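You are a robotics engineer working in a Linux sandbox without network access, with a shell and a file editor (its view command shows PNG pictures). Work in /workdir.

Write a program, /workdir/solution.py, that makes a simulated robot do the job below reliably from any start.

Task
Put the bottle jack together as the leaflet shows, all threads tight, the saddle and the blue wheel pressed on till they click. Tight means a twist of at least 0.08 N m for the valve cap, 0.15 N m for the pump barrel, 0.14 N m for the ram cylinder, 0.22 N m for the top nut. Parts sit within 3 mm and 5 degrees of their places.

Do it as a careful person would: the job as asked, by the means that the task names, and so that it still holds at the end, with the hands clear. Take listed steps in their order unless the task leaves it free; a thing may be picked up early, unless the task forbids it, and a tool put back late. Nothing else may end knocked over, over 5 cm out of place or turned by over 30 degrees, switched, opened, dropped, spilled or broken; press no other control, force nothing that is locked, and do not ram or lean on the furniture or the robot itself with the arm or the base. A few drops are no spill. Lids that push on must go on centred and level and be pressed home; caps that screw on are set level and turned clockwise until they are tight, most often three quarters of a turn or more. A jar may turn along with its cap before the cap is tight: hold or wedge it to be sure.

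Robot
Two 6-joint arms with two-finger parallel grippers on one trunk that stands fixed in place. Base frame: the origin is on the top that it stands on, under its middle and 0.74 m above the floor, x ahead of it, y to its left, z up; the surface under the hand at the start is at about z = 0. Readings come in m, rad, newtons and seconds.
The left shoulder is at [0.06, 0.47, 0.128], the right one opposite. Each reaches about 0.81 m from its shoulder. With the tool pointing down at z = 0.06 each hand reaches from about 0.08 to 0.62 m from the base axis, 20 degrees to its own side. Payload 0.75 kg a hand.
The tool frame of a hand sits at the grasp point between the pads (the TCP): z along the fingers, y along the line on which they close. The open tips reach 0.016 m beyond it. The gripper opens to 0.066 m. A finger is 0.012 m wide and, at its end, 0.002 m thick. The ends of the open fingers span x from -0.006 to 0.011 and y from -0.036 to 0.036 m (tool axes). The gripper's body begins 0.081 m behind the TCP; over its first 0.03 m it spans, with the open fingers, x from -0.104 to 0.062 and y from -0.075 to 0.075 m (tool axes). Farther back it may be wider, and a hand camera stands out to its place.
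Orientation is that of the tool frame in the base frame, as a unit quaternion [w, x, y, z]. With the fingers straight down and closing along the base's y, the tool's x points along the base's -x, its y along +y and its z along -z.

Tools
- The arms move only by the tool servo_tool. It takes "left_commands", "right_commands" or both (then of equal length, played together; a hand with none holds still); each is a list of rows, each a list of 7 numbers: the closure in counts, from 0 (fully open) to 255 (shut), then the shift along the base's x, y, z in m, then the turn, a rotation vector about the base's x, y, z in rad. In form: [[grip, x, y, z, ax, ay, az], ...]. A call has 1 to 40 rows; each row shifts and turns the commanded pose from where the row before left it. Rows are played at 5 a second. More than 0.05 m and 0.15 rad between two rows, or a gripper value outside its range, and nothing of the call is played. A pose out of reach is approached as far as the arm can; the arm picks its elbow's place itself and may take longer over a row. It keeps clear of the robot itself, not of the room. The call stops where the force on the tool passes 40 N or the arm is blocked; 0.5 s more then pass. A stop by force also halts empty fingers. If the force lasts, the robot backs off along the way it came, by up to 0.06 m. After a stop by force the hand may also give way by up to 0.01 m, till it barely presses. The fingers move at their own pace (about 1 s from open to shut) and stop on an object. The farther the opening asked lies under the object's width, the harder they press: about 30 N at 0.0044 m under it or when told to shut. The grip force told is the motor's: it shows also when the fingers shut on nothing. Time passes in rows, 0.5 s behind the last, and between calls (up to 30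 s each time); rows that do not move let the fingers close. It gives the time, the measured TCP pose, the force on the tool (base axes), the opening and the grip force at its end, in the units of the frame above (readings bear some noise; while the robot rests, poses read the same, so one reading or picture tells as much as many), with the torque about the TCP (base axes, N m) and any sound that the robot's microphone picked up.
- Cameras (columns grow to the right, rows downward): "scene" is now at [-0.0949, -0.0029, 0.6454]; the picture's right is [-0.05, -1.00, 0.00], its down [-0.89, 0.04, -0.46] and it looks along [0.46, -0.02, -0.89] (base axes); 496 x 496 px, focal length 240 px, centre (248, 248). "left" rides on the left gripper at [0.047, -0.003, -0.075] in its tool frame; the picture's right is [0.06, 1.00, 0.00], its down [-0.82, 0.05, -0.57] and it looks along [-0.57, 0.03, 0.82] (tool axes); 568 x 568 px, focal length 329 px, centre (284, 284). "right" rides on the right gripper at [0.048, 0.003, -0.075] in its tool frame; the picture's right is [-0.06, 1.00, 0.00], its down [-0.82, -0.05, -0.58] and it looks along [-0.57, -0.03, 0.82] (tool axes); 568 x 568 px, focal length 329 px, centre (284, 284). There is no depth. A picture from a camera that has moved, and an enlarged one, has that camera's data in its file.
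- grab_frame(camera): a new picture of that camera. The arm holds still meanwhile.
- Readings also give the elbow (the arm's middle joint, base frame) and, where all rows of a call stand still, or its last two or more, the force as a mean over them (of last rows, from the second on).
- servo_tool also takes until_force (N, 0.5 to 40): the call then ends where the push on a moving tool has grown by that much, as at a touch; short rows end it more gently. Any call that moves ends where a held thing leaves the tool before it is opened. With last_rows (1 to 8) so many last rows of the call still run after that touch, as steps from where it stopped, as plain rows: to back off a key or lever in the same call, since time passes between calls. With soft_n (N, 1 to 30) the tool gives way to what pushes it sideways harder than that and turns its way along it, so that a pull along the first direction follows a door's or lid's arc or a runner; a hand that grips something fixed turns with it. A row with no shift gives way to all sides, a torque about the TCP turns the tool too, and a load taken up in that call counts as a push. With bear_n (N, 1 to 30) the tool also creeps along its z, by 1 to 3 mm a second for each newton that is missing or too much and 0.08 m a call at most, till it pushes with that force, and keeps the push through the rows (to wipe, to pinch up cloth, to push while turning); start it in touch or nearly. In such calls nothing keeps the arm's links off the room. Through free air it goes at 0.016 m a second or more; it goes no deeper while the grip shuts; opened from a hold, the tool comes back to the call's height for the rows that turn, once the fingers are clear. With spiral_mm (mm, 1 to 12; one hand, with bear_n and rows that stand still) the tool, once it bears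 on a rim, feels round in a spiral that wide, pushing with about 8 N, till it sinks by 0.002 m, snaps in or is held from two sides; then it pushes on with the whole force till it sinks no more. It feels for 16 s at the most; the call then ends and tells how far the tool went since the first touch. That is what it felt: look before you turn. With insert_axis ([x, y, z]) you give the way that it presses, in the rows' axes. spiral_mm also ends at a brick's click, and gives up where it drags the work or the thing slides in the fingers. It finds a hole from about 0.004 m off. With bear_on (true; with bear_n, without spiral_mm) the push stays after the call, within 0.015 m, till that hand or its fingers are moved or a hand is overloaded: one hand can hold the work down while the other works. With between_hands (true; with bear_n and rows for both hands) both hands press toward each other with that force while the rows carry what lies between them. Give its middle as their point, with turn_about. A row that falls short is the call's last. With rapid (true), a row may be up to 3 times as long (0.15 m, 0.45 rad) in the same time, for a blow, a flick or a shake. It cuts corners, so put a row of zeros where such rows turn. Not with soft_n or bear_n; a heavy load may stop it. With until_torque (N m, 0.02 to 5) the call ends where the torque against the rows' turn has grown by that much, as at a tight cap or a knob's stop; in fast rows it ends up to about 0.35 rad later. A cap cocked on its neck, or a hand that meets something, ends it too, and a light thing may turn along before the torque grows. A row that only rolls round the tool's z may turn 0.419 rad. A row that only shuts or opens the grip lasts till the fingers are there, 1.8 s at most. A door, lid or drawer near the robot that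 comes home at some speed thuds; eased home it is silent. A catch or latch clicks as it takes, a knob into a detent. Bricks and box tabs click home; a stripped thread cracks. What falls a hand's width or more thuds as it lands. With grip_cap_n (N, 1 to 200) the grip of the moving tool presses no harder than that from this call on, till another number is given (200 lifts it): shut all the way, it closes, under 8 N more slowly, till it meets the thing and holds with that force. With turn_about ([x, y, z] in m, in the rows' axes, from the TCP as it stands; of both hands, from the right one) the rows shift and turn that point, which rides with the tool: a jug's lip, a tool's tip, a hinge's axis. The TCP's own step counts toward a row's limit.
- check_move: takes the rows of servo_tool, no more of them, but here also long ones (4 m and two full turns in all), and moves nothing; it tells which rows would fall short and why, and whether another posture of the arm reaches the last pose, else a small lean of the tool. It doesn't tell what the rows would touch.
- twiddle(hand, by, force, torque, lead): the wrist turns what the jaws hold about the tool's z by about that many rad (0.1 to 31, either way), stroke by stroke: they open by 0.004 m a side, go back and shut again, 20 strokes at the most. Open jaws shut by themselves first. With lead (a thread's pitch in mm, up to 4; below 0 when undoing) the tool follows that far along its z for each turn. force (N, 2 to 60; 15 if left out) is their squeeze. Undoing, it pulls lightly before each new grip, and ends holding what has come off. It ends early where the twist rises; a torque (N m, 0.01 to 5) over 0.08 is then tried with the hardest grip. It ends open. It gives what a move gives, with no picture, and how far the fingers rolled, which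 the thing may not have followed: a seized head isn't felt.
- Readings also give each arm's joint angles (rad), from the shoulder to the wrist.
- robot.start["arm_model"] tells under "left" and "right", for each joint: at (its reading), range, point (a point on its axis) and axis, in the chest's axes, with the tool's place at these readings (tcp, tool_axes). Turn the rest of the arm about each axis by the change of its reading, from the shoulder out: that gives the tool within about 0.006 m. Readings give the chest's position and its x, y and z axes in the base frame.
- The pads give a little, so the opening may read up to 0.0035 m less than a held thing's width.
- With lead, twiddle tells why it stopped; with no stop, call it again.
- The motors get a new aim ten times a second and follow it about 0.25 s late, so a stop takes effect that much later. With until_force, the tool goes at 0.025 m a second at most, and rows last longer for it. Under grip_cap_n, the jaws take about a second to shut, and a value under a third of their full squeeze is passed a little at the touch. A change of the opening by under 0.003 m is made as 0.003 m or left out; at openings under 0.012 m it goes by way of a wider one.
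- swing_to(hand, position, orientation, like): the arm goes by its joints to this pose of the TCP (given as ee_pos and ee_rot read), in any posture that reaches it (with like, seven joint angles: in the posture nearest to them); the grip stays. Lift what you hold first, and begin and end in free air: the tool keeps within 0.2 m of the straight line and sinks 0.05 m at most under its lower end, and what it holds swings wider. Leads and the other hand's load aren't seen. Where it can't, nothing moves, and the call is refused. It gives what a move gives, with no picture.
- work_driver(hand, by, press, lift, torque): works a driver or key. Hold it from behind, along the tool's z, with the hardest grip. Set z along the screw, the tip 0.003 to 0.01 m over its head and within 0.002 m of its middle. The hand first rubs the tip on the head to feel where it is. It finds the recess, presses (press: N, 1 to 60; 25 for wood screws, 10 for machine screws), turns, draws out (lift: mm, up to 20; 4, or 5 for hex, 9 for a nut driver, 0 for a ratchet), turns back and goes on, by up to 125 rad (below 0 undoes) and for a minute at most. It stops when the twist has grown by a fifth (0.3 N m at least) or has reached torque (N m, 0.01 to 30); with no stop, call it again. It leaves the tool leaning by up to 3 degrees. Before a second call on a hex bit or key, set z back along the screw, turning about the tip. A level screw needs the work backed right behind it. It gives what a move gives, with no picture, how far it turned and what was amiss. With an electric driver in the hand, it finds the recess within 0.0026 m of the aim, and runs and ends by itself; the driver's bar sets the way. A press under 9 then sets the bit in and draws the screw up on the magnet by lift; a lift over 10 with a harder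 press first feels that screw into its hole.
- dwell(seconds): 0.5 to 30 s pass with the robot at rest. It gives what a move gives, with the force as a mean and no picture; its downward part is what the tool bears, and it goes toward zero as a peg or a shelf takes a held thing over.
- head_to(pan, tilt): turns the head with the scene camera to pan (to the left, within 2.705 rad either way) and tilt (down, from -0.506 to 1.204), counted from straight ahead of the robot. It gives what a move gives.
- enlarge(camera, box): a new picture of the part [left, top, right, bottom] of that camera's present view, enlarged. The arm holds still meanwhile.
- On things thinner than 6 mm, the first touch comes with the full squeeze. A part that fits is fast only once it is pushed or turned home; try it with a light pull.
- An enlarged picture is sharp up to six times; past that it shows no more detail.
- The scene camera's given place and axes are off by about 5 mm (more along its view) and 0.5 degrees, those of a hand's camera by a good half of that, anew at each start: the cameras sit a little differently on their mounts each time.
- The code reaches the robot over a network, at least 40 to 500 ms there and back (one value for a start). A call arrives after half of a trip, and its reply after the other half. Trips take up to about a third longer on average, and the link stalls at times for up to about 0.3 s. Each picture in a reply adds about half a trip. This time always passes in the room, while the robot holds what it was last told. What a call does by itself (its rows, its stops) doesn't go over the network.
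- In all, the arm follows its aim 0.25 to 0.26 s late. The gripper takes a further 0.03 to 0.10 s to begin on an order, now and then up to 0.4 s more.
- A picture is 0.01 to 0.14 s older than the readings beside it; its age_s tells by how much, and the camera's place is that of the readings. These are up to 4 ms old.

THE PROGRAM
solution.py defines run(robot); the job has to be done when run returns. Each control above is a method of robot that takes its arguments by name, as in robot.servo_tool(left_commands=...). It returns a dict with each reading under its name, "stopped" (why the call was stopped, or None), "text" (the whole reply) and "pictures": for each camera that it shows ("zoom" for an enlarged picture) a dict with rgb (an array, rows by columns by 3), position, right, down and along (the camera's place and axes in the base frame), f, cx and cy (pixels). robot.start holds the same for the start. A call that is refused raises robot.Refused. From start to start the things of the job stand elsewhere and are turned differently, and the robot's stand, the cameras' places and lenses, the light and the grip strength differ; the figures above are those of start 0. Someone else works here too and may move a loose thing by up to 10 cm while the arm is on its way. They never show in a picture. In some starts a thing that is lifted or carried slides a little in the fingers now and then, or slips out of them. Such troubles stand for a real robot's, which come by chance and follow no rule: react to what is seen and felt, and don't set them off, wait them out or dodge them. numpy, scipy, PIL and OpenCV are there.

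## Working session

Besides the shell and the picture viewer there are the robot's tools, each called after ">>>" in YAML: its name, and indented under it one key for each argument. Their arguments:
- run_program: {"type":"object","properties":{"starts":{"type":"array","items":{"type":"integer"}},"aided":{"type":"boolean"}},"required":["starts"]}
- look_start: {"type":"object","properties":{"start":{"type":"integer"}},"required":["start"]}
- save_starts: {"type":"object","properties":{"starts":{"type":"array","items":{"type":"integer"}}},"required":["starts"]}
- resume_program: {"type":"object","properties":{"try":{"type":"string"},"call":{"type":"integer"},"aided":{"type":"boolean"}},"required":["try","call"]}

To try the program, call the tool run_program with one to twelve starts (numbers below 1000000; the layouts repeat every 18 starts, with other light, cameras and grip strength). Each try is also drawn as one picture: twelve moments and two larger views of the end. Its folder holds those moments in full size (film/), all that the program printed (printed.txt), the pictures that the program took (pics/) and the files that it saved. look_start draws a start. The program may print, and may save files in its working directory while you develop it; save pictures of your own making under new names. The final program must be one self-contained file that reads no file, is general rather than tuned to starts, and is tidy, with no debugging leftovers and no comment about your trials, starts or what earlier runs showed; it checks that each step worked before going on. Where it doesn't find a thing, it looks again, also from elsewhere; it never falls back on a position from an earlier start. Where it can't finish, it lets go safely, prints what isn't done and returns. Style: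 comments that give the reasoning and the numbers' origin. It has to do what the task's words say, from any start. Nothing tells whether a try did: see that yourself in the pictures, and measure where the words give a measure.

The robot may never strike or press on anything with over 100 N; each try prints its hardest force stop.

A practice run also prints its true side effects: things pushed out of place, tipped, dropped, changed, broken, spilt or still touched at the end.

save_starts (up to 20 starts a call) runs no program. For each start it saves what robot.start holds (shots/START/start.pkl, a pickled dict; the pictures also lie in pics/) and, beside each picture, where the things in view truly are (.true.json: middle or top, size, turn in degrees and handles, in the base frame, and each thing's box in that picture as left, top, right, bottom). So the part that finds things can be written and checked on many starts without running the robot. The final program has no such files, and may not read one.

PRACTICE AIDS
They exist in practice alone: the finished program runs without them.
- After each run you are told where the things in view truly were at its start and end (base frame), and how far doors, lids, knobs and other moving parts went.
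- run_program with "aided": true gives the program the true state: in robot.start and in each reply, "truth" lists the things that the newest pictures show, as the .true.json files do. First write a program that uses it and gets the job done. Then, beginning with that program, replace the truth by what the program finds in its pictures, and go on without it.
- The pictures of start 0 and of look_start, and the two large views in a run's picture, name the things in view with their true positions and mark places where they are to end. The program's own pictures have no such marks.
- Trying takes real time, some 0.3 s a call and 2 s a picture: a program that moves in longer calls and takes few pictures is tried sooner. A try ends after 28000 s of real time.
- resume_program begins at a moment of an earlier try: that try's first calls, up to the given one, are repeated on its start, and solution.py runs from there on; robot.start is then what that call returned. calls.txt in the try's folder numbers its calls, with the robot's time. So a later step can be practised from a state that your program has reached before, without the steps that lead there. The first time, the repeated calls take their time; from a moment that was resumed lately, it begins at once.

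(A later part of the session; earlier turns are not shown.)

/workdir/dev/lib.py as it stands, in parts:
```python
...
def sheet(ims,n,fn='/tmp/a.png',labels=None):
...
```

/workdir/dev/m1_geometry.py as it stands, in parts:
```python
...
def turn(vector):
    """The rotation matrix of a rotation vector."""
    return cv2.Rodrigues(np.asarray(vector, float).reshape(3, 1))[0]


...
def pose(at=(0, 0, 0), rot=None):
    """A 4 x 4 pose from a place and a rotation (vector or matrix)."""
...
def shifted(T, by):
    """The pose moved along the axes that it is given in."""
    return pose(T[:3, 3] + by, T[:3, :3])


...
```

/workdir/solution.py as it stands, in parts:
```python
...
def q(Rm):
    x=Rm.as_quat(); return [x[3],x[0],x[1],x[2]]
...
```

```bash
cd /workdir; cat dev/m4_find.py; cat dev/lib.py; cat dev/t_find.py; cat dev/kin.py; cat solution.py
```

```text
# ---------------------------------------------------------------- finding things by colour

GREY, MIRROR, HIDDEN = STEEL, 9, 10   # what a pixel is to look like, beside the stuffs above
MAIN_HUE = {"base": RED, "tank": RED, "handle": RED, "valve": BRASS, "pin": BRASS, "washer": COPPER,
            "wheel": BLUE}


def hues(pic):
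    """Each pixel's class by its hue against the table's. Shadows shift the two logarithms by under
    0.1; grey things lie 0.3 toward blue, brass 0.5 from it, and red paint 0.8 toward red."""
    if pic.hues is None:
        rgb = cv2.GaussianBlur(pic.rgb, (0, 0), 0.8) + 6
        red, blue = np.log(rgb[..., 0] / rgb[..., 1]), np.log(rgb[..., 2] / rgb[..., 1])
        r, b, lit = red[::3, ::3], blue[::3, ::3], rgb[::3, ::3, 1] > 35
        tan = lit & (r > -0.05) & (r < 0.45) & (b < -0.12) & (b > -0.85) & (r - b > 0.22)
        if tan.sum() > 200:
            red, blue = red - np.median(r[tan]), blue - np.median(b[tan])
        label = np.full(red.shape, TABLE, np.uint8)
        label[blue - 0.5 * red > 0.17] = GREY
        label[blue < -0.3] = BRASS
        label[(red > 0.25) & (blue < 0.05 - 0.15 * red) & (red > -0.8 * blue)] = COPPER
        label[(red > 0.4) & (blue >= 0.05 - 0.15 * red)] = RED
        label[blue - red > 1.0] = BLUE
        pic.hues = label
    return pic.hues


def looks(pic, stuff, rays, normal):
    """The class that a surface shows. Bright steel shows the grey room only where it mirrors
    something above the horizon; elsewhere it takes on the colour of what lies around it."""
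    rising = (rays - 2 * np.sum(rays * normal, axis=1)[:, None] * normal) @ pic.T[2, :3] > 0.1
    look = np.where(np.isin(stuff, (BLACK, PAPER, FINGER)), GREY, stuff)
    return np.where((stuff == STEEL) & ~rising, MIRROR, look)


class Stencil:
    """The classes that a body should show, on every step-th pixel of a box around it."""

    def __init__(self, pic, solids, T, others=()):
        seen = carry(T, np.vstack([s.points[::3] for s in solids]))
        at = pic.pixels(seen)
        self.step = max(1, int(np.sqrt(np.prod(np.ptp(at, axis=0))) / 28))
        rim = max(2, int(3 * MM * pic.f / seen[:, 2].mean() / self.step))
        self.corner = np.maximum(at.min(axis=0) // self.step - rim - 1, -40).astype(int)
        end = np.minimum(at.max(axis=0) // self.step + rim + 2, pic.size // self.step + 40).astype(int)
        end = np.maximum(end, self.corner + 1)
        grid = np.stack(np.meshgrid(*map(np.arange, self.corner, end)), axis=-1) * self.step
        rays = pic.rays(grid.reshape(-1, 2))
        _, owner, stuff, normal = cast([(solids, T), *others], rays)
        self.look = np.where(owner > 0, HIDDEN, looks(pic, stuff, rays, normal)).reshape(grid.shape[:2])
        self.body = (owner == 0).reshape(grid.shape[:2])
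        grown = cv2.dilate(self.body.astype(np.uint8), np.ones((2 * rim + 1,) * 2, np.uint8)) > 0
        self.rim = grown & (owner < 0).reshape(grid.shape[:2])

    def scores(self, label, reach):
        """For each shift within reach steps: the share of the body that shows its colour, less the
        share of its surroundings that shows one of its colours too."""
        small = label[::self.step, ::self.step]
        pad = reach + 42
        small = cv2.copyMakeBorder(small, pad, pad, pad, pad, cv2.BORDER_CONSTANT, value=HIDDEN)
        (x, y), (h, w) = self.corner + pad - reach, self.look.shape
        window = small[y:y + h + 2 * reach, x:x + w + 2 * reach]
        sure = self.body & (self.look != MIRROR) & (self.look != TABLE)
        total = np.zeros((2 * reach + 1,) * 2, np.float32)
        if sure.sum() < 8 or window.shape != (h + 2 * reach, w + 2 * reach):
            return total
        for hue in np.unique(self.look[sure]):
            share = np.mean(self.look[sure] == hue)
            weight = (sure & (self.look == hue)) / sure.sum() - min(1, 3 * share) * self.rim / max(self.rim.sum(), 1)
            total += cv2.matchTemplate((window == hue).astype(np.float32), weight.astype(np.float32), cv2.TM_CCORR)
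        return total


def on_plane(pic, pixel, height):
    """The place at that height which a pixel shows."""
    ray = pic.rays(pixel) @ pic.T[:3, :3].T
    return pic.T[:3, 3] + ray * (height - pic.T[2, 3]) / np.minimum(ray[..., 2:], -0.05)


def middle(solids):
    points = np.vstack([s.points for s in solids])
    return (points.min(axis=0) + points.max(axis=0)) / 2


def match(pic, solids, T, reach, others=()):
    """Slide a body over the table, by up to reach pixels, to where its colours are. Gives the
    score and the pose; T is in the base frame."""
    stencil = Stencil(pic, solids, inv(pic.T) @ T, others)
    steps = int(reach / stencil.step) + 1
    scores = stencil.scores(hues(pic), steps)
    row, column = np.unravel_index(scores.argmax(), scores.shape)
    centre = carry(T, middle(solids))
    pixel = pic.pixels(carry(inv(pic.T), centre)) + (np.array([column, row]) - steps) * stencil.step
    return scores[row, column], shifted(T, on_plane(pic, pixel, centre[2]) - centre)


def settle(pic, solids, T, others=(), reach=4, slack=0.3 * MM):
    """Fit a body that rests on the table to the picture's edges. Gives its pose, which still
    rests as it did, and a score of up to 1 from its colours and edges."""
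    centre = carry(T, middle(solids))
    frame = pose(centre)
    doubt = [5 * MM, 5 * MM, slack, 0.002, 0.002, 0.1]
    found, share, _ = fit(pic, solids, inv(pic.T) @ T, doubt, others, reach, axes=inv(T) @ frame)
    colour = Stencil(pic, solids, found, others).scores(hues(pic), 0)[0, 0]
    moved = pic.T @ found @ inv(T) @ frame
    level = pose([*moved[:2, 3], centre[2]], Z * yaw_of(moved)) @ inv(frame) @ T
    return level, (colour + min(share / 0.75, 1)) / 2


def patches(pic, hue, free):
    """The patches of one class where free allows, as (middle pixel, half size in pixels, area in m^2)."""
    mask = cv2.morphologyEx(((hues(pic) == hue) & free).astype(np.uint8), cv2.MORPH_OPEN, np.ones((2, 2)))
    mask = cv2.morphologyEx(mask, cv2.MORPH_CLOSE, np.ones((5, 5)))
    _, _, stats, centres = cv2.connectedComponentsWithStats(mask)
    found = []
    for (x, y, w, h, area), centre in zip(stats[1:], centres[1:]):
        scale = np.linalg.norm(on_plane(pic, centre, 0.015) - pic.T[:3, 3]) / pic.f
        if area * scale ** 2 > 50 * MM ** 2:
            found.append((centre, max(w, h) / 2, area * scale ** 2))
    return found


def sightings(pic, kind, rests, free, others=()):
    """Where a thing of that kind could be in the picture, as a list of (score, pose)."""
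    solids, hue = SHAPE[kind], MAIN_HUE.get(kind, GREY)
    found = []
    for pixel, half, area in patches(pic, hue, free):
        for rest, period in rests:
            marked = [s for s in solids if s.stuff == hue] or solids
            centre = carry(rest, middle(marked))
            if hue == GREY and rest[2, 2] > 0.9:
                centre[2] = carry(rest, 2 * middle(solids) * Z)[2]
            length = np.ptp(carry(rest, np.vstack([s.points for s in solids]))[:, :2], axis=0).max()
            trials = []
            for yaw in np.arange(0, period, max(6 * DEG, min(20 * DEG, 0.018 / length))) if period else [0]:
                T = pose(on_plane(pic, pixel, centre[2]), Z * yaw) @ pose(-centre) @ rest
                if not trials:
                    shown = Stencil(pic, solids, inv(pic.T) @ T)
                    scale = np.linalg.norm(carry(T, middle(marked)) - pic.T[:3, 3]) / pic.f * shown.step
                    if area < 0.3 * np.sum(shown.look == hue) * scale ** 2:
                        break
                trials.append(match(pic, solids, T, half + 4))
            trials.sort(key=lambda trial: -trial[0])
            kept = []
            for score, T in trials:
                if score > max(0.35, trials[0][0] - 0.15) and all(np.linalg.norm(turn_of(inv(T) @ K)) > 0.5 for K in kept):
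                    kept.append(T)
            for T in kept[:3]:
                T = match(pic, solids, T, 4)[1]
                T, score = settle(pic, solids, T, others, reach=8)
                found.append((score, T))
    return sorted(found, key=lambda sighting: -sighting[0])
import glob,os,pickle,sys,time
from PIL import Image, ImageDraw
_d=os.path.dirname(os.path.abspath(__file__))
def source(): return ''.join(open(f).read() for f in sorted(glob.glob(_d+'/m[0-9]*.py')))
for _f in sorted(glob.glob(_d+'/m[0-9]*.py')): exec(compile(open(_f).read(),_f,'exec'))
np.set_printoptions(precision=2,suppress=True,linewidth=170)
def overlay(pic,bodies,scale=1,cols=((0,255,0),(0,255,255),(255,0,255),(255,255,0)),gain=1.4,others=()):
    im=np.clip(pic.rgb*gain,0,255).astype(np.uint8)
    im=cv2.resize(im,None,fx=scale,fy=scale,interpolation=cv2.INTER_CUBIC)
    for i,(s,T) in enumerate(bodies):
        o=Outline(pic,s,T,[b for j,b in enumerate(bodies) if j!=i]+list(others))
        for p in pic.pixels(carry(T,o.points)):
            q=np.rint((p+.5)*scale-.5).astype(int); im[max(q[1],0):q[1]+1+(scale>=2),max(q[0],0):q[0]+1+(scale>=2)]=cols[i%len(cols)]
    return im
def sheet(ims,n,fn='/tmp/a.png',labels=None):
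    h=max(i.shape[0] for i in ims); w=max(i.shape[1] for i in ims)
    W=Image.new('RGB',(w*n,h*((len(ims)+n-1)//n)))
    for k,i in enumerate(ims):
        im=Image.fromarray(np.ascontiguousarray(i))
        if labels: ImageDraw.Draw(im).text((3,3),str(labels[k]),fill=(255,255,255))
        W.paste(im,(w*(k%n),h*(k//n)))
    W.save(fn)
from lib import *
F=pose((.01,.02,.03),(.3,.2,.1)); st=np.random.randn(6)*1e-5; print(step_between(F,nudged(np.eye(4),st)@F)/(step_map(F)@st))
d=pickle.load(open(f'../runs/009_start7/log.pkl','rb'))
pic=mosaic(d['tiles'])
print('leaflet',on_plane(pic,np.array([[717,272.],[1229,280]]),0))
g=np.stack(np.meshgrid(np.arange(pic.size[0]),np.arange(pic.size[1])),-1)
P=on_plane(pic,g,0)
free=(P[...,0]>-0.05)&(P[...,0]<0.6)&(abs(P[...,1])<0.55)&(np.hypot(P[...,0]-.04,abs(P[...,1])-.47)>.13)&(np.hypot(P[...,0],P[...,1])>.06)
free[:275,700:1250]=False
B=[]
for kind in RESTS:
    t=time.time(); f=sightings(pic,kind,RESTS[kind][:1],free)
    print(kind,round(time.time()-t,1),[(round(float(s),2),carry(T,middle(SHAPE[kind]))[:2].round(3).tolist()) for s,T in f[:4]])
    B+=[(SHAPE[kind],inv(pic.T)@T) for s,T in f[:COUNT[kind]]]
sheet([overlay(pic,B,gain=2)[120:900,200:1800]],1)
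from lib import *
p,views=pickle.load(open('basefit3.pkl','rb'))
logs={st:pickle.load(open(f'../runs/006_start{st}/log.pkl','rb')) for st in (3,7)}
def fk(hand,q,frames=False):
    s=1 if hand=='right' else -1
    T=pose((0.06,-s*0.47,0.128),Z*s*q[0]); F=[(T,Z*s)]
    T=T@pose(rot=Y*q[1]); F.append((T,Y))
    T=T@pose((0.06,0,0.3),Y*q[2]); F.append((T,Y))
    T=T@pose((0,0,0.2),Z*s*q[3]); F.append((T,Z*s))
    T=T@pose((0,0,0.1),Y*q[4]); F.append((T,Y))
    T=T@pose((0,0,0.1047),Z*s*q[5]); F.append((T,Z*s))
    T=T@pose((0,0,0.095))
    return (T,F) if frames else T
def rd(r,hand):
    w=r[hand+'_ee_rot']; return pose(r[hand+'_ee_pos'],Rotation.from_quat([*w[1:],w[0]]).as_matrix())
data={}
for st,B in ((3,pose((0.279,0.058,0),Z*-90*DEG)),(7,pose((0.235,0.009,0),Z*-90*DEG))):
  for hand in ('left','right'):
    D=[]
    for v in views:
        l=logs[v['st']][v['k']]
        if v['st']==st and l['cam']==hand and v['share']>0.6:
            q=np.delete(l['r'][hand+'_joint angles'],2); Tr=rd(l['r'],hand); C=Picture(l['pic']).T
            D.append(dict(q=q,Tr=Tr,C=C,Ctrue=B@inv(v['T']),T=v['T'],B=B,r=l['r']))
    data[st,hand]=D
if __name__=='__main__':
  for (st,hand),D in data.items():
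    e=np.array([step_between(fk(hand,d['q']),d['Tr']) for d in D])*np.r_[[1e3]*3,[1/DEG]*3]
    m=np.array([np.r_[(inv(d['Tr'])@d['C'])[:3,3]*1e3,turn_of(inv(d['Tr'])@d['C'])/DEG] for d in D])
    print(st,hand,len(D),'fk-read',e.mean(0),e.std(0),'mount',m.mean(0),m.std(0))
    if st==3:
      for d in D[:12]:
        Tt=d['Ctrue']@inv(d['C'])@d['Tr']
        print('  q',d['q'],'err world',(Tt[:3,3]-d['Tr'][:3,3])*1e3,turn_of(Tt[:3,:3]@d['Tr'][:3,:3].T)/DEG,'tool',step_between(d['Tr'],Tt)*np.r_[[1e3]*3,[1/DEG]*3])
import numpy as np, pickle
from scipy.spatial.transform import Rotation as R
def q(Rm):
    x=Rm.as_quat(); return [x[3],x[0],x[1],x[2]]
D=R.from_quat([0,1,0,0])
def run(robot):
    robot.swing_to(hand='right',position=[0.25,-0.47,0.28],orientation=[0,0,1,0])
    robot.swing_to(hand='left',position=[0.25,0.47,0.28],orientation=[0,0,1,0])
    robot.head_to(pan=0,tilt=1.05)
    r=robot.grab_frame(camera='scene'); full=r['pictures']['scene']; truth=r['truth']; f=full['f']
    side=int(0.5*f); tiles=[]
    top=int(248-0.46*f)
    for i,(v,us) in enumerate(((top,(-1.5,-.5,.5)),(top+side,(-2,-1,0,1)))):
        for u in us:
            u0=int(248+u*side); box=[u0,v,u0+side,v+side]
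            box=[int(x) for x in np.clip(box,0,496)] if u0>=0 and u0+side<=496 else ([0,v,side,v+side] if u0<0 else [496-side,v,496,v+side])
            r=robot.enlarge(camera='scene',box=box); tiles.append(r['pictures']['zoom']); truth=truth+r['truth']
    # more truth: things that the hand cameras list
    for h,y in ():
        if y==.05: robot.swing_to(hand='right',position=[0.25,-0.47,0.28],orientation=[0,0,1,0])
        robot.swing_to(hand=h,position=[0.3,y,0.25],orientation=q(R.from_rotvec([0,0.4,0])*D))
        truth=truth+robot.grab_frame(camera=h)['truth']
    log=[]
    cmd=np.zeros(6)
    if abs(full['f']-240.6)<.05 or abs(full['f']-208.9)<.05:
        robot.swing_to(hand='left',position=[0.23,0.05,0.2],orientation=q(R.from_rotvec([0,0,-1])*D))
        def go(d,tag):
            nonlocal cmd
            cmd=cmd+d
            r=robot.servo_tool(left_commands=[[0,*map(float,d)]]); r.pop('truth',None); log.append((tag,cmd.copy(),r))
        for i in range(10): go(np.zeros(6),'rest')
        for ax in (2,0,1):
            for sg,n in ((1,10),(-1,16),(1,6)):
                for i in range(n): go(np.eye(6)[ax]*sg*0.0015,f'ax{ax}')
        for i in range(6):
            r=robot.dwell(seconds=3); r.pop('truth',None); log.append(('dwell',cmd.copy(),r))
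    pickle.dump(dict(full=full,tiles=tiles,truth=truth,log=log),open('log.pkl','wb'))
```

View /workdir/start0/pics/000_scene.png

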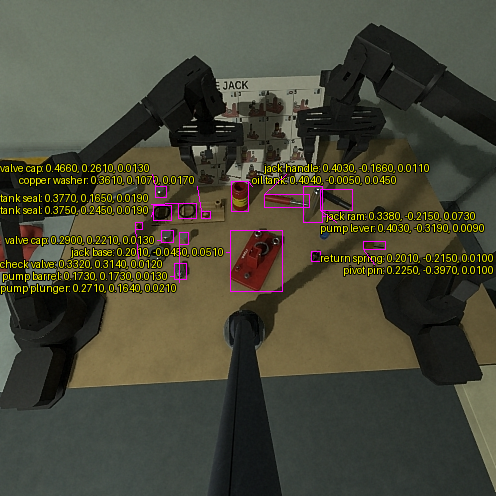

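```bash
cd /workdir; ls pics runs runs/*/ | head -100; cat dev/kin2.py; cat dev/ba.py; cat dev/fing2.py
```

```text
pics:

runs:
002_start1
003_start0
004_start0
005_start0
006_start3
006_start7
007_start7
008_start3
008_start7
009_start3
009_start7

runs/002_start1/:
pics

runs/003_start0/:
calls.txt
film
film.png
pics
printed.txt
solution.py

runs/004_start0/:
calls.txt
film
film.png
pics
printed.txt
solution.py

runs/005_start0/:
calls.txt
film
film.png
log.pkl
pics
printed.txt
solution.py

runs/006_start3/:
calls.txt
film
film.png
log.pkl
pics
printed.txt
solution.py

runs/006_start7/:
calls.txt
film
film.png
log.pkl
pics
printed.txt
solution.py

runs/007_start7/:
calls.txt
film
film.png
log.pkl
pics
printed.txt
solution.py

runs/008_start3/:
calls.txt
film
film.png
pics
printed.txt
solution.py

runs/008_start7/:
calls.txt
film
film.png
pics
printed.txt
solution.py

runs/009_start3/:
calls.txt
film
film.png
log.pkl
pics
printed.txt
solution.py

runs/009_start7/:
calls.txt
film
film.png
log.pkl
from kin import *
def ik(hand,T,q):
    q=q.copy()
    for _ in range(4):
        T0=fk(hand,q); J=np.array([step_between(T0,fk(hand,q+1e-6*e))/1e-6 for e in np.eye(6)]).T
        q+=np.linalg.solve(J,step_between(T0,T))
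    return q
def grav(hand,q):
    T,F=fk(hand,q,True)
    ms=[(1,0.8,(0.02,0,0.2)),(2,0.35,(0,0,0.1)),(3,0.3,(0,0,0.05)),(4,0.12,(0,0,0.05)),(5,0.6,(0,0,-0.01))]
    tau=np.zeros(6)
    for j,m,c in ms:
        p=carry(F[j][0],c)
        for k in range(j+1):
            tau[k]+=(F[k][0][:3,:3]@F[k][1])@np.cross(p-F[k][0][:3,3],-9.81*m*Z)
    return tau
for (st,hand),D in data.items():
    M=pose(np.mean([(inv(d['Tr'])@d['C'])[:3,3] for d in D],0),np.mean([turn_of(inv(d['Tr'])@d['C']) for d in D],0))
    for d in D: d['M']=M; d['qq']=ik(hand,d['C']@inv(M),d['q']); d['g']=grav(hand,d['qq'])
def run(st,hand,use):
    D=data[st,hand]
    def res(x,raw=False):
        out=[]
        for d in D:
            q=d['qq']+x[:6]*DEG
            if 'g' in use: q=q+x[15:21]*DEG*d['g']
            if 'b' in use: q=q+x[21:27]*DEG*np.tanh(d['g']/0.05)
            if 's' in use: q=q+x[27:33]*DEG*(d['qq']-np.mean([e['qq'] for e in D],0))
            C=nudged(fk(hand,q)@d['M'],x[6:12]*np.r_[[MM]*3,[DEG]*3])
            B=nudged(d['B'],[x[12]*MM,x[13]*MM,0,0,0,x[14]*DEG])
            out.append(step_between(inv(C)@B,d['T'])*np.r_[[1e3]*3,[1/DEG]*3])
        out=np.array(out)
        if raw: return out
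        return np.r_[(out/[.4,.4,.8,.2,.2,.1]).ravel(),x[:6]/3,x[6:9]/3,x[9:12]/.3,x[12:14]/.3,x[14]/.3,x[15:]/1]
    r=least_squares(res,np.zeros(33),loss='soft_l1'); x=r.x
    print(st,hand,use,'rms',res(x,True).std(0),'off',x[:6],'cam',x[6:12],'base',x[12:15],*([x[15:21]] if 'g' in use else []),*([x[21:27]] if 'b' in use else []),*([x[27:33]] if 's' in use else []))
    return res(x,True)
if __name__=='__main__':
  for k in data:
    for use in ('','g','gb','gbs'): run(*k,use)
from lib import *
def allpts(S,T): return np.vstack([s.edges(inv(T)[:3,3])[0] for s in S])
def ba(model,p,keys,views,spreads,doubt=[.01]*3+[.05]*3,psig=3.0,verbose=True):
    """views: list of dict(pic,T,[prior],[others],[doubt]); refines p[keys] and each T"""
    p=dict(p)
    for spread in spreads:
        S=model(p); Sd=[model({**p,k:p[k]+1e-4}) for k in keys]
        H=np.eye(len(keys))/psig**2; g=np.zeros(len(keys)); keep=[]; shs=[]
        for v in views:
            pic,T=v['pic'],v['T']; o=Outline(pic,S,T,v.get('others',()))
            if len(o.points)<12: continue
            seen=carry(T,o.points); at=pic.pixels(seen)
            miss,sure=nearest_edges(contrast(pic,o,at,int(2*spread)+2),spread)
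            lever=np.c_[o.normal,-np.sum(o.normal*seen[:,:2],1)/seen[:,2]]; lever=(lever*pic.f/seen[:,2:])@T[:3,:3]
            J=np.c_[lever,np.cross(o.points,lever)]
            n0=len(allpts(S,T)); K=[]
            for s in Sd:
                a=allpts(s,T); K.append(np.sum(lever*(a[o.index]-o.points),1)/1e-4 if len(a)==n0 else np.zeros(len(J)))
            K=np.array(K).T
            w=o.weight*sure/(1+(miss/(.7*spread))**2)**2
            st=np.diag(1/np.square(v.get('doubt',doubt)))
            A=np.linalg.inv((J.T*w)@J+st); Bm=(J.T*w)@K; a=(J.T*w)@miss+st@step_between(T,v.get('prior',T))
            H+=(K.T*w)@K-Bm.T@A@Bm; g+=(K.T*w)@miss-Bm.T@A@a; keep.append((v,A,Bm,a))
            v['share']=np.sum(o.weight*np.sqrt(sure)*(abs(miss)<1.3))/o.weight.sum(); shs.append(v['share'])
        d=np.linalg.solve(H,g)*1.3
        for k,x in zip(keys,d): p[k]=float(p[k]+x)
        for v,A,Bm,a in keep: v['T']=nudged(v['T'],A@(a-Bm@d))
    if verbose:
        sd=np.sqrt(np.diag(np.linalg.inv(H)))
        print('share',np.mean(shs).round(3),' '.join(f'{k}={p[k]:.2f}'+(f'(±{s:.1f})' if s>.15 else '') for k,s in zip(keys,sd)))
    return p
from fing import *
import ba as B
def finger(p,w):
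    g=type('g',(),p); S=[]
    secs=[(g.z0,g.xb0,g.xf0,g.i0,g.o0),(-30,g.xb1,g.xf1,g.i1,g.o1),(-44,-26.5,g.xf2,g.i2,27),(-52,-29,g.xf3,g.i3,28),(-75,-21,g.xf4,g.i3,28)]
    for s in (-1,1):
        rect=[[(g.dx+x,g.dy+s*(w*500+y),z) for x,y in ((xb,i),(xf,i),(xf,o),(xb,o))] for z,xb,xf,i,o in secs]
        S+=[Block(FINGER,a,b) for a,b in zip(rect,rect[1:])]
    return S
P=dict(z0=16.01,xb0=-2.5,xf0=6.5,i0=0.01,o0=1.51,xb1=-21,xf1=17.3,i1=4.3,o1=21,xf2=27,i2=5.7,xf3=28,i3=6.5,xf4=20,dx=0,dy=0)
ims=[]
for h in ('left','right'):
    views=[l for l in flog if l['tag'][0]=='own' and l['cam']==h and l['tag'][1]<200]
    for l in views: l['P']=Picture(l['pic'])
    keys='z0 xb0 xf0 i0 o0 xb1 xf1 i1 o1 dy'.split()
    p=dict(P); T=inv(MT[h])
    for spread in [8]*3+[4]*3+[2]*4+[1.5]*4:
        H=np.eye(len(keys))/9; g=np.zeros(len(keys))
        for l in views:
            w=l['r'][h+'_width']; S=finger(p,w); pic=l['P']; o=Outline(pic,S,T); seen=carry(T,o.points); at=pic.pixels(seen)
            miss,sure=nearest_edges(contrast(pic,o,at,int(2*spread)+2),spread)
            K=np.array([np.sum((pic.pixels(carry(T,B.allpts(finger({**p,k:p[k]+1e-5},w),T)[o.index]))-at)*o.normal,1)/1e-5 for k in keys]).T
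            ww=(o.weight==1)*(o.points[:,2]>-0.025)*sure/(1+(miss/(.7*spread))**2)**2
            H+=(K.T*ww)@K; g+=(K.T*ww)@miss
        for k,x in zip(keys,np.linalg.solve(H,g)): p[k]+=x
    print(h,{k:round(float(p[k]),2) for k in keys},np.sqrt(np.diag(np.linalg.inv(H))))
    for l in views[0:4:2][:3 if h=='left' else 1]: ims.append(overlay(l['P'],[(finger(p,l['r'][h+'_width']),T)],gain=2))
sheet(ims,3)
```

```bash
cd /workdir/dev; cat > m5_arm.py <<'EOF'


# ---------------------------------------------------------------- the arms
# Lengths and ranges are those of robot.start["arm_model"]. Angles about a link's own length count
# the same way round for both arms here; the left arm reads them with the other sign.

SHOULDER = {"left": np.array([0.06, 0.47, 0.128]), "right": np.array([0.06, -0.47, 0.128])}
UPPER_ARM, FOREARM, HAND = np.array([0.06, 0, 0.3]), 0.3, 0.1997
CRANK = np.arctan2(UPPER_ARM[0], UPPER_ARM[2])
# The ranges less what the joints may be misread by. Elbow and wrist also stay clear of being
# straight, where a small step of the tool would take a large one of the joints.
LOWEST = np.array([-2.9, -1.7, CRANK + 0.4, -2.9, 0.3, -2.9])
HIGHEST = np.array([2.9, 1.12, 2.9, 2.9, 2.08, 2.9])
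DOWN = turn(Y * np.pi)   # the tool's axes when it points straight down


def links(side, q):
    """The elbow, the wrist and the tool's pose at these joint angles."""
    upper = turn(Z * q[0]) @ turn(Y * q[1])
    lower = upper @ turn(Y * q[2])
    tool = lower @ turn(Z * q[3]) @ turn(Y * q[4]) @ turn(Z * q[5])
    elbow = SHOULDER[side] + upper @ UPPER_ARM
    wrist = elbow + lower[:, 2] * FOREARM
    return elbow, wrist, pose(wrist + tool[:, 2] * HAND, tool)


def tool_at(side, q):
    return links(side, q)[2]


def joints_for(side, T):
    """The joint angles for a pose of the tool, with the elbow up. Out of reach, the elbow is straight."""
    x, y, z = T[:3, 3] - T[:3, 2] * HAND - SHOULDER[side]
    upper = np.linalg.norm(UPPER_ARM)
    bend = np.arccos(np.clip((x * x + y * y + z * z - upper ** 2 - FOREARM ** 2) / (2 * upper * FOREARM), -1, 1))
    lift = np.arctan2(np.hypot(x, y), z) - np.arctan2(FOREARM * np.sin(bend), upper + FOREARM * np.cos(bend))
    waist = np.arctan2(y, x)
    R = (turn(Z * waist) @ turn(Y * (lift + bend))).T @ T[:3, :3]
    return np.array([waist, lift - CRANK, bend + CRANK, np.arctan2(R[1, 2], R[0, 2]),
                     np.arccos(np.clip(R[2, 2], -1, 1)), np.arctan2(R[2, 1], -R[2, 0])])


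def leeway(q):
    """How far the joints are from their bounds; negative beyond them."""
    return min(np.min(q - LOWEST), np.min(HIGHEST - q))
EOF
cat > t_hyst.py <<'EOF'
from lib import *
def rd(r,hand):
    w=r[hand+'_ee_rot']; return pose(r[hand+'_ee_pos'],Rotation.from_quat([*w[1:],w[0]]).as_matrix())
for st in (3,7):
    log=pickle.load(open(f'../runs/009_start{st}/log.pkl','rb'))['log']
    T0=pose([0.23,0.05,0.2],turn(Z*-1)@DOWN)
    print(st,joints_for('left',rd(log[0][2],'left')),np.delete(log[0][2]['left_joint angles'],2), log[0][2]['left_ee_pos'],log[0][2]['left_ee_rot'])
    for i,(tag,c,r) in enumerate(log):
        qc=joints_for('left',shifted(T0,c[:3])); q=joints_for('left',rd(r,'left'))
        if i==0: q0=q
        if i%(2 if st==3 else 6)==1: print(tag,(c[:3]*1e3),'q',(q-q0)*1e3,'cmd-q',(qc-q)*1e3)
print(log[0][2]['text'])
EOF
export OMP_NUM_THREADS=1; python3 t_hyst.py | cut -c1-150
```

```text
3 [-1.19  0.34  1.23  0.    1.6  -0.19] [1.19 0.34 1.23 0.   1.6  0.19] [0.2291, 0.053, 0.193] [-0.01, 0.479, 0.878, 0.009]
rest [0. 0. 0.] q [-0.08  0.35 -0.87 -0.    0.52 -0.08] cmd-q [ -0.01  -8.57 -10.27  -1.24  -8.04   1.11]
rest [0. 0. 0.] q [-0.21  1.91 -3.23 -0.01  1.32 -0.21] cmd-q [  0.11 -10.12  -7.9   -1.24  -8.84   1.24]
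rest [0. 0. 0.] q [ 1.19  0.83 -1.97 -3.06 -1.39  1.13] cmd-q [-1.28 -9.05 -9.16  1.82 -6.13 -0.1 ]
rest [0. 0. 0.] q [ 1.22  1.68 -3.6  -3.06 -0.62  1.17] cmd-q [-1.32 -9.9  -7.54  1.82 -6.9  -0.14]
rest [0. 0. 0.] q [ 0.65  2.1  -4.24 -3.08 -0.4   0.6 ] cmd-q [ -0.75 -10.32  -6.9    1.84  -7.12   0.43]
ax2 [0. 0. 3.] q [ 0.62  1.73 -6.36 -1.81  0.55  0.59] cmd-q [ -0.72  -9.62 -15.26   0.57   2.1    0.44]
ax2 [0. 0. 6.] q [  1.15   2.25 -23.86  -2.08  14.72   1.1 ] cmd-q [-1.25 -9.7  -8.44  0.84 -1.84 -0.07]
ax2 [0. 0. 9.] q [  0.53   4.   -29.86  -2.09  18.96   0.48] cmd-q [ -0.63 -10.89 -13.31   0.85   4.22   0.55]
ax2 [ 0.  0. 12.] q [  1.39   3.99 -44.51  -2.08  33.63   1.32] cmd-q [ -1.49 -10.18  -9.72   0.84  -0.08  -0.29]
ax2 [ 0.  0. 15.] q [  0.34   2.91 -52.22  -2.1   42.41   0.26] cmd-q [ -0.43  -8.29 -13.28   0.86   1.58   0.77]
ax2 [ 0.  0. 12.] q [  0.55   2.91 -51.93  -1.11  37.77   0.53] cmd-q [-0.64 -9.1  -2.3  -0.13 -4.22  0.5 ]
ax2 [0. 0. 9.] q [ -0.1    3.73 -45.52   0.15  28.99  -0.04] cmd-q [ -0.   -10.61   2.35  -1.39  -5.81   1.07]
ax2 [0. 0. 6.] q [  0.55   3.95 -31.83  -1.12  16.63  -1.23] cmd-q [ -0.64 -11.4   -0.47  -0.12  -3.75   2.26]
ax2 [0. 0. 3.] q [  0.27   4.41 -21.17  -0.85   8.32  -1.5 ] cmd-q [ -0.36 -12.31  -0.46  -0.39  -5.68   2.53]
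ax2 [0. 0. 0.] q [  0.5    4.69 -14.96  -1.12  -0.98  -1.27] cmd-q [ -0.6  -12.91   3.82  -0.12  -6.54   2.3 ]
ax2 [ 0.  0. -3.] q [  0.74   5.72   2.2   -2.11 -14.8   -1.04] cmd-q [ -0.84 -14.14  -3.03   0.87  -2.82   2.07]
ax2 [ 0.  0. -6.] q [  0.06   6.16   8.51  -0.85 -23.1   -1.72] cmd-q [ -0.15 -14.66   0.8   -0.39  -4.57   2.75]
ax2 [ 0.  0. -9.] q [  0.1    5.14  19.4   -0.85 -32.97  -1.68] cmd-q [ -0.2  -13.62  -0.13  -0.39  -4.69   2.71]
ax2 [ 0.  0. -6.] q [ -0.05   4.97  19.74  -0.3  -27.51  -1.83] cmd-q [ -0.05 -13.47 -10.43  -0.94  -0.17   2.86]
ax2 [ 0.  0. -3.] q [  0.15   5.19  17.47  -1.29 -21.1   -1.63] cmd-q [ -0.25 -13.61 -18.3    0.05   3.48   2.66]
ax2 [ 0.  0. -0.] q [  0.03   4.38   5.96  -0.3  -13.14  -1.74] cmd-q [ -0.13 -12.6  -17.09  -0.94   5.62   2.77]
ax0 [ 3.  0. -0.] q [  1.74   5.01  -1.39   0.74 -10.79   1.74] cmd-q [  4.29  -8.88 -16.32  -1.99   5.5    5.41]
ax0 [ 6.  0. -0.] q [ 9.19  6.44 -7.59 -0.67 -7.3   9.18] cmd-q [  2.92  -5.88 -16.84  -0.57   4.29   4.06]
ax0 [ 9.  0. -0.] q [ 14.04  12.97 -22.56  -0.58   1.14  14.04] cmd-q [ 4.14 -7.89 -8.74 -0.66 -1.79  5.27]
ax0 [12.  0. -0.] q [ 19.37  17.37 -27.63  -0.48   1.8   19.36] cmd-q [  4.84  -7.69 -10.68  -0.76  -0.04   5.97]
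ax0 [15.  0. -0.] q [ 28.52  23.96 -35.73  -1.53   4.89  28.5 ] cmd-q [ 1.68 -9.6  -9.74  0.29 -0.65  2.83]
ax0 [12.  0. -0.] q [ 28.    22.74 -33.87  -0.34   2.68  26.25] cmd-q [ -3.8  -13.06  -4.44  -0.91  -0.92  -0.91]
ax0 [ 9.  0. -0.] q [ 21.25  24.84 -35.39  -0.12   4.92  19.5 ] cmd-q [ -3.08 -19.76   4.1   -1.12  -5.57  -0.2 ]
ax0 [ 6.  0. -0.] q [ 15.26  23.27 -26.25  -1.16   1.71  15.24] cmd-q [ -3.14 -22.71   1.82  -0.09  -4.71  -2.  ]
ax0 [ 3.  0. -0.] q [  8.57  22.41 -18.85   0.53  -0.76   8.57] cmd-q [ -2.54 -26.28   1.14  -1.77  -4.53  -1.42]
ax0 [ 0.  0. -0.] q [  1.57  22.46 -12.17  -0.69  -3.1   -0.2 ] cmd-q [ -1.67 -30.68   1.04  -0.55  -4.42   1.23]
ax0 [-3.  0. -0.] q [-3.73 18.1  -4.44  0.67 -5.19 -5.49] cmd-q [ -2.52 -30.58  -0.26  -1.92  -4.5    0.37]
ax0 [-6.  0. -0.] q [-10.56  14.21   3.53   0.43  -9.25 -12.33] cmd-q [ -1.87 -30.87  -1.93  -1.67  -2.55   1.03]
ax0 [-9.  0. -0.] q [-17.33   8.81  10.78   0.22 -11.11 -17.35] cmd-q [ -1.31 -29.58  -3.02  -1.46  -2.75  -0.17]
ax0 [-6.  0. -0.] q [-17.46   8.31  10.87   0.22 -10.71 -17.48] cmd-q [  5.03 -24.97  -9.27  -1.46  -1.1    6.17]
ax0 [-3.  0. -0.] q [ -8.95   6.91  11.96  -1.02 -11.7   -8.98] cmd-q [  2.71 -19.4  -16.66  -0.23   2.01   3.85]
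ax0 [-0.  0. -0.] q [ -4.21   6.33   3.32  -0.38 -12.46  -4.22] cmd-q [  4.11 -14.55 -14.46  -0.86   4.94   5.25]
ax1 [-0.  3. -0.] q [-1.07  7.25  5.35  0.25 -9.79 -1.08] cmd-q [  3.47 -26.05  -0.55  -1.49  -3.09   4.61]
ax1 [-0.  6. -0.] q [ -0.96   2.7   21.48   1.08 -12.92  -0.99] cmd-q [  5.9  -31.98  -0.99  -2.32  -5.16   7.05]
ax1 [-0.  9. -0.] q [  1.58  -7.13  33.35  -0.37 -16.23   1.55] cmd-q [  5.92 -32.52   2.57  -0.87  -6.9    7.07]
ax1 [-0. 12. -0.] q [  5.93 -16.11  49.22  -0.21 -23.13   5.9 ] cmd-q [  4.16 -33.83   1.89  -1.03  -4.92   5.31]
ax1 [-0. 15. -0.] q [  8.74 -30.35  69.19  -1.67 -30.11   8.73] cmd-q [  3.97 -29.77  -3.12   0.43  -2.72   5.11]
ax1 [-0. 12. -0.] q [  8.01 -30.89  67.95  -0.44 -29.89   7.98] cmd-q [  2.08 -19.04 -16.84  -0.8    1.84   3.24]
ax1 [-0.  9. -0.] q [  8.5  -31.2   54.17  -0.38 -28.61   8.47] cmd-q [ -1.01  -8.45 -18.25  -0.86   5.47   0.15]
ax1 [-0.  6. -0.] q [  7.41 -24.6   37.95  -0.7  -21.79   7.39] cmd-q [ -2.48  -4.68 -17.46  -0.54   3.71  -1.33]
ax1 [-0.  3. -0.] q [  6.34 -12.4   18.96  -0.72 -15.01   6.32] cmd-q [ -3.94  -6.4  -14.16  -0.52   2.13  -2.79]
ax1 [-0.  0. -0.] q [  2.86  -6.45   6.94  -1.07 -11.75   2.84] cmd-q [ -2.96  -1.77 -18.08  -0.17   4.23  -1.81]
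ax1 [-0. -3. -0.] q [ -0.25   9.05 -14.89   1.96  -2.86  -1.96] cmd-q [ -2.32  -6.56 -12.46  -3.2    0.85   0.52]
ax1 [-0. -6. -0.] q [ -3.09  19.5  -31.9    1.91   3.7   -4.79] cmd-q [ -1.91  -6.2  -11.95  -3.15  -0.02   0.91]
ax1 [-0. -9. -0.] q [ -5.98  30.39 -46.65   1.86   7.58  -7.67] cmd-q [ -1.43  -6.14 -14.    -3.1    1.95   1.38]
ax1 [-0. -6. -0.] q [ -5.55  31.04 -45.98   0.59   7.79  -7.28] cmd-q [  0.55 -17.74   2.13  -1.83  -4.11   3.4 ]
ax1 [-0. -3. -0.] q [ -5.07  30.02 -31.24   0.1    4.06  -6.82] cmd-q [  2.5  -27.54   3.89  -1.34  -6.06   5.38]
ax1 [-0. -0. -0.] q [-4.5  23.09 -9.7   0.94 -2.12 -4.5 ] cmd-q [  4.4  -31.31  -1.43  -2.18  -5.4    5.53]
dwell [-0. -0. -0.] q [-2.22 20.15 -6.92 -2.09 -4.5  -4.01] cmd-q [  2.13 -28.37  -4.22   0.85  -3.02   5.04]
dwell [-0. -0. -0.] q [-3.13 15.86 -3.07  0.43 -7.14 -4.89] cmd-q [  3.03 -24.08  -8.06  -1.67  -0.38   5.92]
dwell [-0. -0. -0.] q [-2.44 13.27 -2.49  0.18 -7.94 -4.21] cmd-q [  2.35 -21.48  -8.64  -1.42   0.42   5.24]
7 [-1.18  0.33  1.23 -0.    1.59 -0.19] [1.19 0.34 1.23 0.   1.59 0.18] [0.2297, 0.0518, 0.1931] [-0.008, 0.479, 0.878, 0.005]
rest [0. 0. 0.] q [0. 0. 0. 0. 0. 0.] cmd-q [ -1.93  -7.11 -12.36   2.38   0.75  -0.75]
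rest [0. 0. 0.] q [ 0.16  1.34 -0.7   0.   -0.64  0.16] cmd-q [ -2.09  -8.45 -11.66   2.37   1.39  -0.91]
ax2 [0. 0. 6.] q [ -0.02   2.3  -13.43  -0.97  15.51   0.88] cmd-q [ -1.91  -8.65 -20.09   3.35   5.64  -1.64]
ax2 [ 0.  0. 15.] q [  0.31   3.91 -44.56  -0.98  45.01   0.15] cmd-q [ -2.24  -8.18 -22.16   3.36   7.27  -0.91]
ax2 [0. 0. 6.] q [ -0.3    4.23 -31.13  -0.29  24.08  -0.37] cmd-q [ -1.63 -10.58  -2.4    2.67  -2.93  -0.38]
ax2 [ 0.  0. -3.] q [-0.61  5.51 -0.38 -1.56 -6.39 -0.6 ] cmd-q [ -1.33 -12.83  -1.66   3.93  -2.96  -0.15]
ax2 [ 0.  0. -6.] q [ -0.94   3.99  25.65   0.26 -26.83  -0.88] cmd-q [ -0.99 -11.39 -17.56   2.11   7.43   0.13]
ax0 [ 3.  0. -0.] q [ 2.51  3.42 -1.2   0.05 -2.2   3.47] cmd-q [  1.68  -6.18 -17.74   2.32   5.19   1.89]
ax0 [12.  0. -0.] q [ 20.39  14.37 -24.26   0.04   7.12  20.37] cmd-q [  1.98  -3.59 -15.28   2.34   2.91   3.18]
ax0 [ 9.  0. -0.] q [ 21.94  20.1  -29.68  -1.17   8.4   21.9 ] cmd-q [ -5.6  -13.92  -2.84   3.54  -0.78  -4.38]
ax0 [ 0.  0. -0.] q [ 4.2  19.15 -8.35 -1.54  0.78  5.16] cmd-q [ -6.13 -26.26  -4.01   3.92  -0.03  -5.91]
ax0 [-9.  0. -0.] q [-15.49  12.6    7.4   -1.89  -5.68 -14.5 ] cmd-q [ -4.99 -32.26  -0.86   4.27   0.1   -4.8 ]
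ax0 [-0.  0. -0.] q [-5.14  9.84  6.24 -0.29 -3.3  -5.12] cmd-q [  3.21 -16.95 -18.6    2.67   4.05   4.36]
ax1 [-0.  9. -0.] q [  3.57  -3.69  32.57  -0.97 -11.67   4.58] cmd-q [  2.09 -34.86   2.13   3.34  -3.19   2.26]
ax1 [-0. 12. -0.] q [  9.78 -29.92  66.85  -1.38 -25.36   9.88] cmd-q [ -1.53 -18.91 -16.96   3.76   5.58  -0.45]
ax1 [-0.  3. -0.] q [  5.68 -13.34  17.45  -0.19  -6.91   5.69] cmd-q [ -5.11  -4.36 -13.87   2.57   2.31  -3.94]
ax1 [-0. -6. -0.] q [ -3.09  15.79 -23.09  -0.33   4.48  -3.11] cmd-q [ -3.75  -1.38 -21.98   2.71   7.47  -2.55]
ax1 [-0. -3. -0.] q [ -4.8   28.79 -26.51  -1.82   9.24  -4.84] cmd-q [  0.4  -25.2   -2.06   4.2   -2.97   1.62]
dwell [-0. -0. -0.] q [-3.2  17.74 -6.83 -0.23  1.89 -3.19] cmd-q [  1.27 -24.85  -5.53   2.61  -1.13   2.44]
clock: 15.8
left_ee_pos: [0.2297, 0.0518, 0.1931]
left_ee_rot: [-0.008, 0.479, 0.878, 0.005]
left_force: [-0.5, 1.9, 0.6]
left_mean force: [-0.42, 1.8, 0.27]
left_moment: [0.13, 0.0, 0.01]
left_width: 0.0659
left_grasp_force: 0.1
left_joint angles: [1.185, 0.337, 0.0, 1.23, 0.002, 1.595, 0.185]
left_elbow: [0.1181, 0.326, 0.3921]
right_ee_pos: [0.2509, -0.4697, 0.277]
right_ee_rot: [-0.005, 0.0, 1.0, -0.002]
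right_force: [2.5, -0.5, 1.7]
right_mean force: [2.3, -0.19, 0.83]
right_moment: [0.03, -0.05, -0.01]
right_width: 0.0659
right_grasp_force: 0.1
right_joint angles: [0.005, -0.532, 0.0, 1.902, -0.003, 1.782, 0.003]
right_elbow: [-0.0409, -0.4711, 0.417]
left joints allow a turn about the tool's z of: [3.142, -2.793]
chest position: [-0.0001, 0.0001, 0.128]
chest axes: [[1.0, 0.0, 0.0], [0.0, 1.0, 0.0], [0.0, 0.0, 1.0]]
head pan, tilt: [0.002, 1.052]
```

```bash
cd /workdir/dev; python3 - <<'EOF'
import pickle,json,glob
d=pickle.load(open('../runs/009_start7/log.pkl','rb'))
r=d['log'][0][2]; print(r.keys(), r['pictures'].keys())
print([ (t['name']) for t in d['truth']][:40]); print(d['truth'][0])
s=pickle.load(open('../shots/3/start.pkl','rb')); print(s.keys()); print(s['pictures']['scene'].keys())
for i in range(18):
    t=json.load(open(glob.glob(f'../shots/{i}/pics/*scene.true.json')[0]))
    if isinstance(t,dict): t=t.get('things',t)
    print(i,[ (x['name'][:8],[round(v,2) for v in x.get('middle',x.get('top'))[:2]]) for x in t if 'leaf' in x['name'] or 'base' in x['name'] or 'rack' in x['name'] or 'stand' in x['name']])
EOF
python3 - <<'EOF'
import sys; sys.path.insert(0,'/workdir/dev')
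from lib import *
ims=[]
for i in range(18):
    s=pickle.load(open(f'/workdir/shots/{i}/start.pkl','rb')); im=s['pictures']['scene']['rgb'][30:330,110:390]
    ims.append(np.clip(im*(110/im.mean()),0,255).astype(np.uint8))
sheet(ims,6,labels=list(range(18)))
EOF
```

```text
dict_keys(['stopped', 'text', 'clock', 'left_ee_pos', 'left_ee_rot', 'left_force', 'left_mean force', 'left_moment', 'left_width', 'left_grasp_force', 'left_joint angles', 'left_elbow', 'right_ee_pos', 'right_ee_rot', 'right_force', 'right_mean force', 'right_moment', 'right_width', 'right_grasp_force', 'right_joint angles', 'right_elbow', "left joints allow a turn about the tool's z of", 'chest position', 'chest axes', 'head pan, tilt', 'pictures']) dict_keys([])
['jack base', 'copper washer', 'return spring', 'pump plunger', 'tank seal', 'tank seal', 'jack ram', 'oil tank', 'pump lever', 'pivot pin', 'jack handle', 'valve cap', 'valve cap', 'pump barrel', 'ram cylinder', 'top nut', 'jack base', 'copper washer', 'return spring', 'pump plunger', 'tank seal', 'tank seal', 'jack ram', 'oil tank', 'pump lever', 'pivot pin', 'jack handle', 'valve cap', 'valve cap', 'pump barrel', 'ram cylinder', 'top nut', 'jack base', 'copper washer', 'return spring', 'pump plunger', 'tank seal', 'tank seal', 'jack ram', 'oil tank']
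{'name': 'jack base', 'centre': [0.235, 0.009, 0.051], 'size': [0.174, 0.094, 0.102], 'yaw': -90.0, 'tilt': 0, 'foot_top_z': [0.0, 0.102]}
dict_keys(['stopped', 'text', 'clock', 'left_ee_pos', 'left_ee_rot', 'left_force', 'left_moment', 'left_width', 'left_grasp_force', 'left_joint angles', 'left_elbow', 'right_ee_pos', 'right_ee_rot', 'right_force', 'right_moment', 'right_width', 'right_grasp_force', 'right_joint angles', 'right_elbow', 'chest position', 'chest axes', 'head pan, tilt', 'pictures', 'arm_model'])
dict_keys(['position', 'right', 'down', 'along', 'f', 'cx', 'cy', 'age_s', 'rgb'])Traceback (most recent call last):
  File "<stdin>", line 9, in <module>
TypeError: 'NoneType' object is not subscriptable
```

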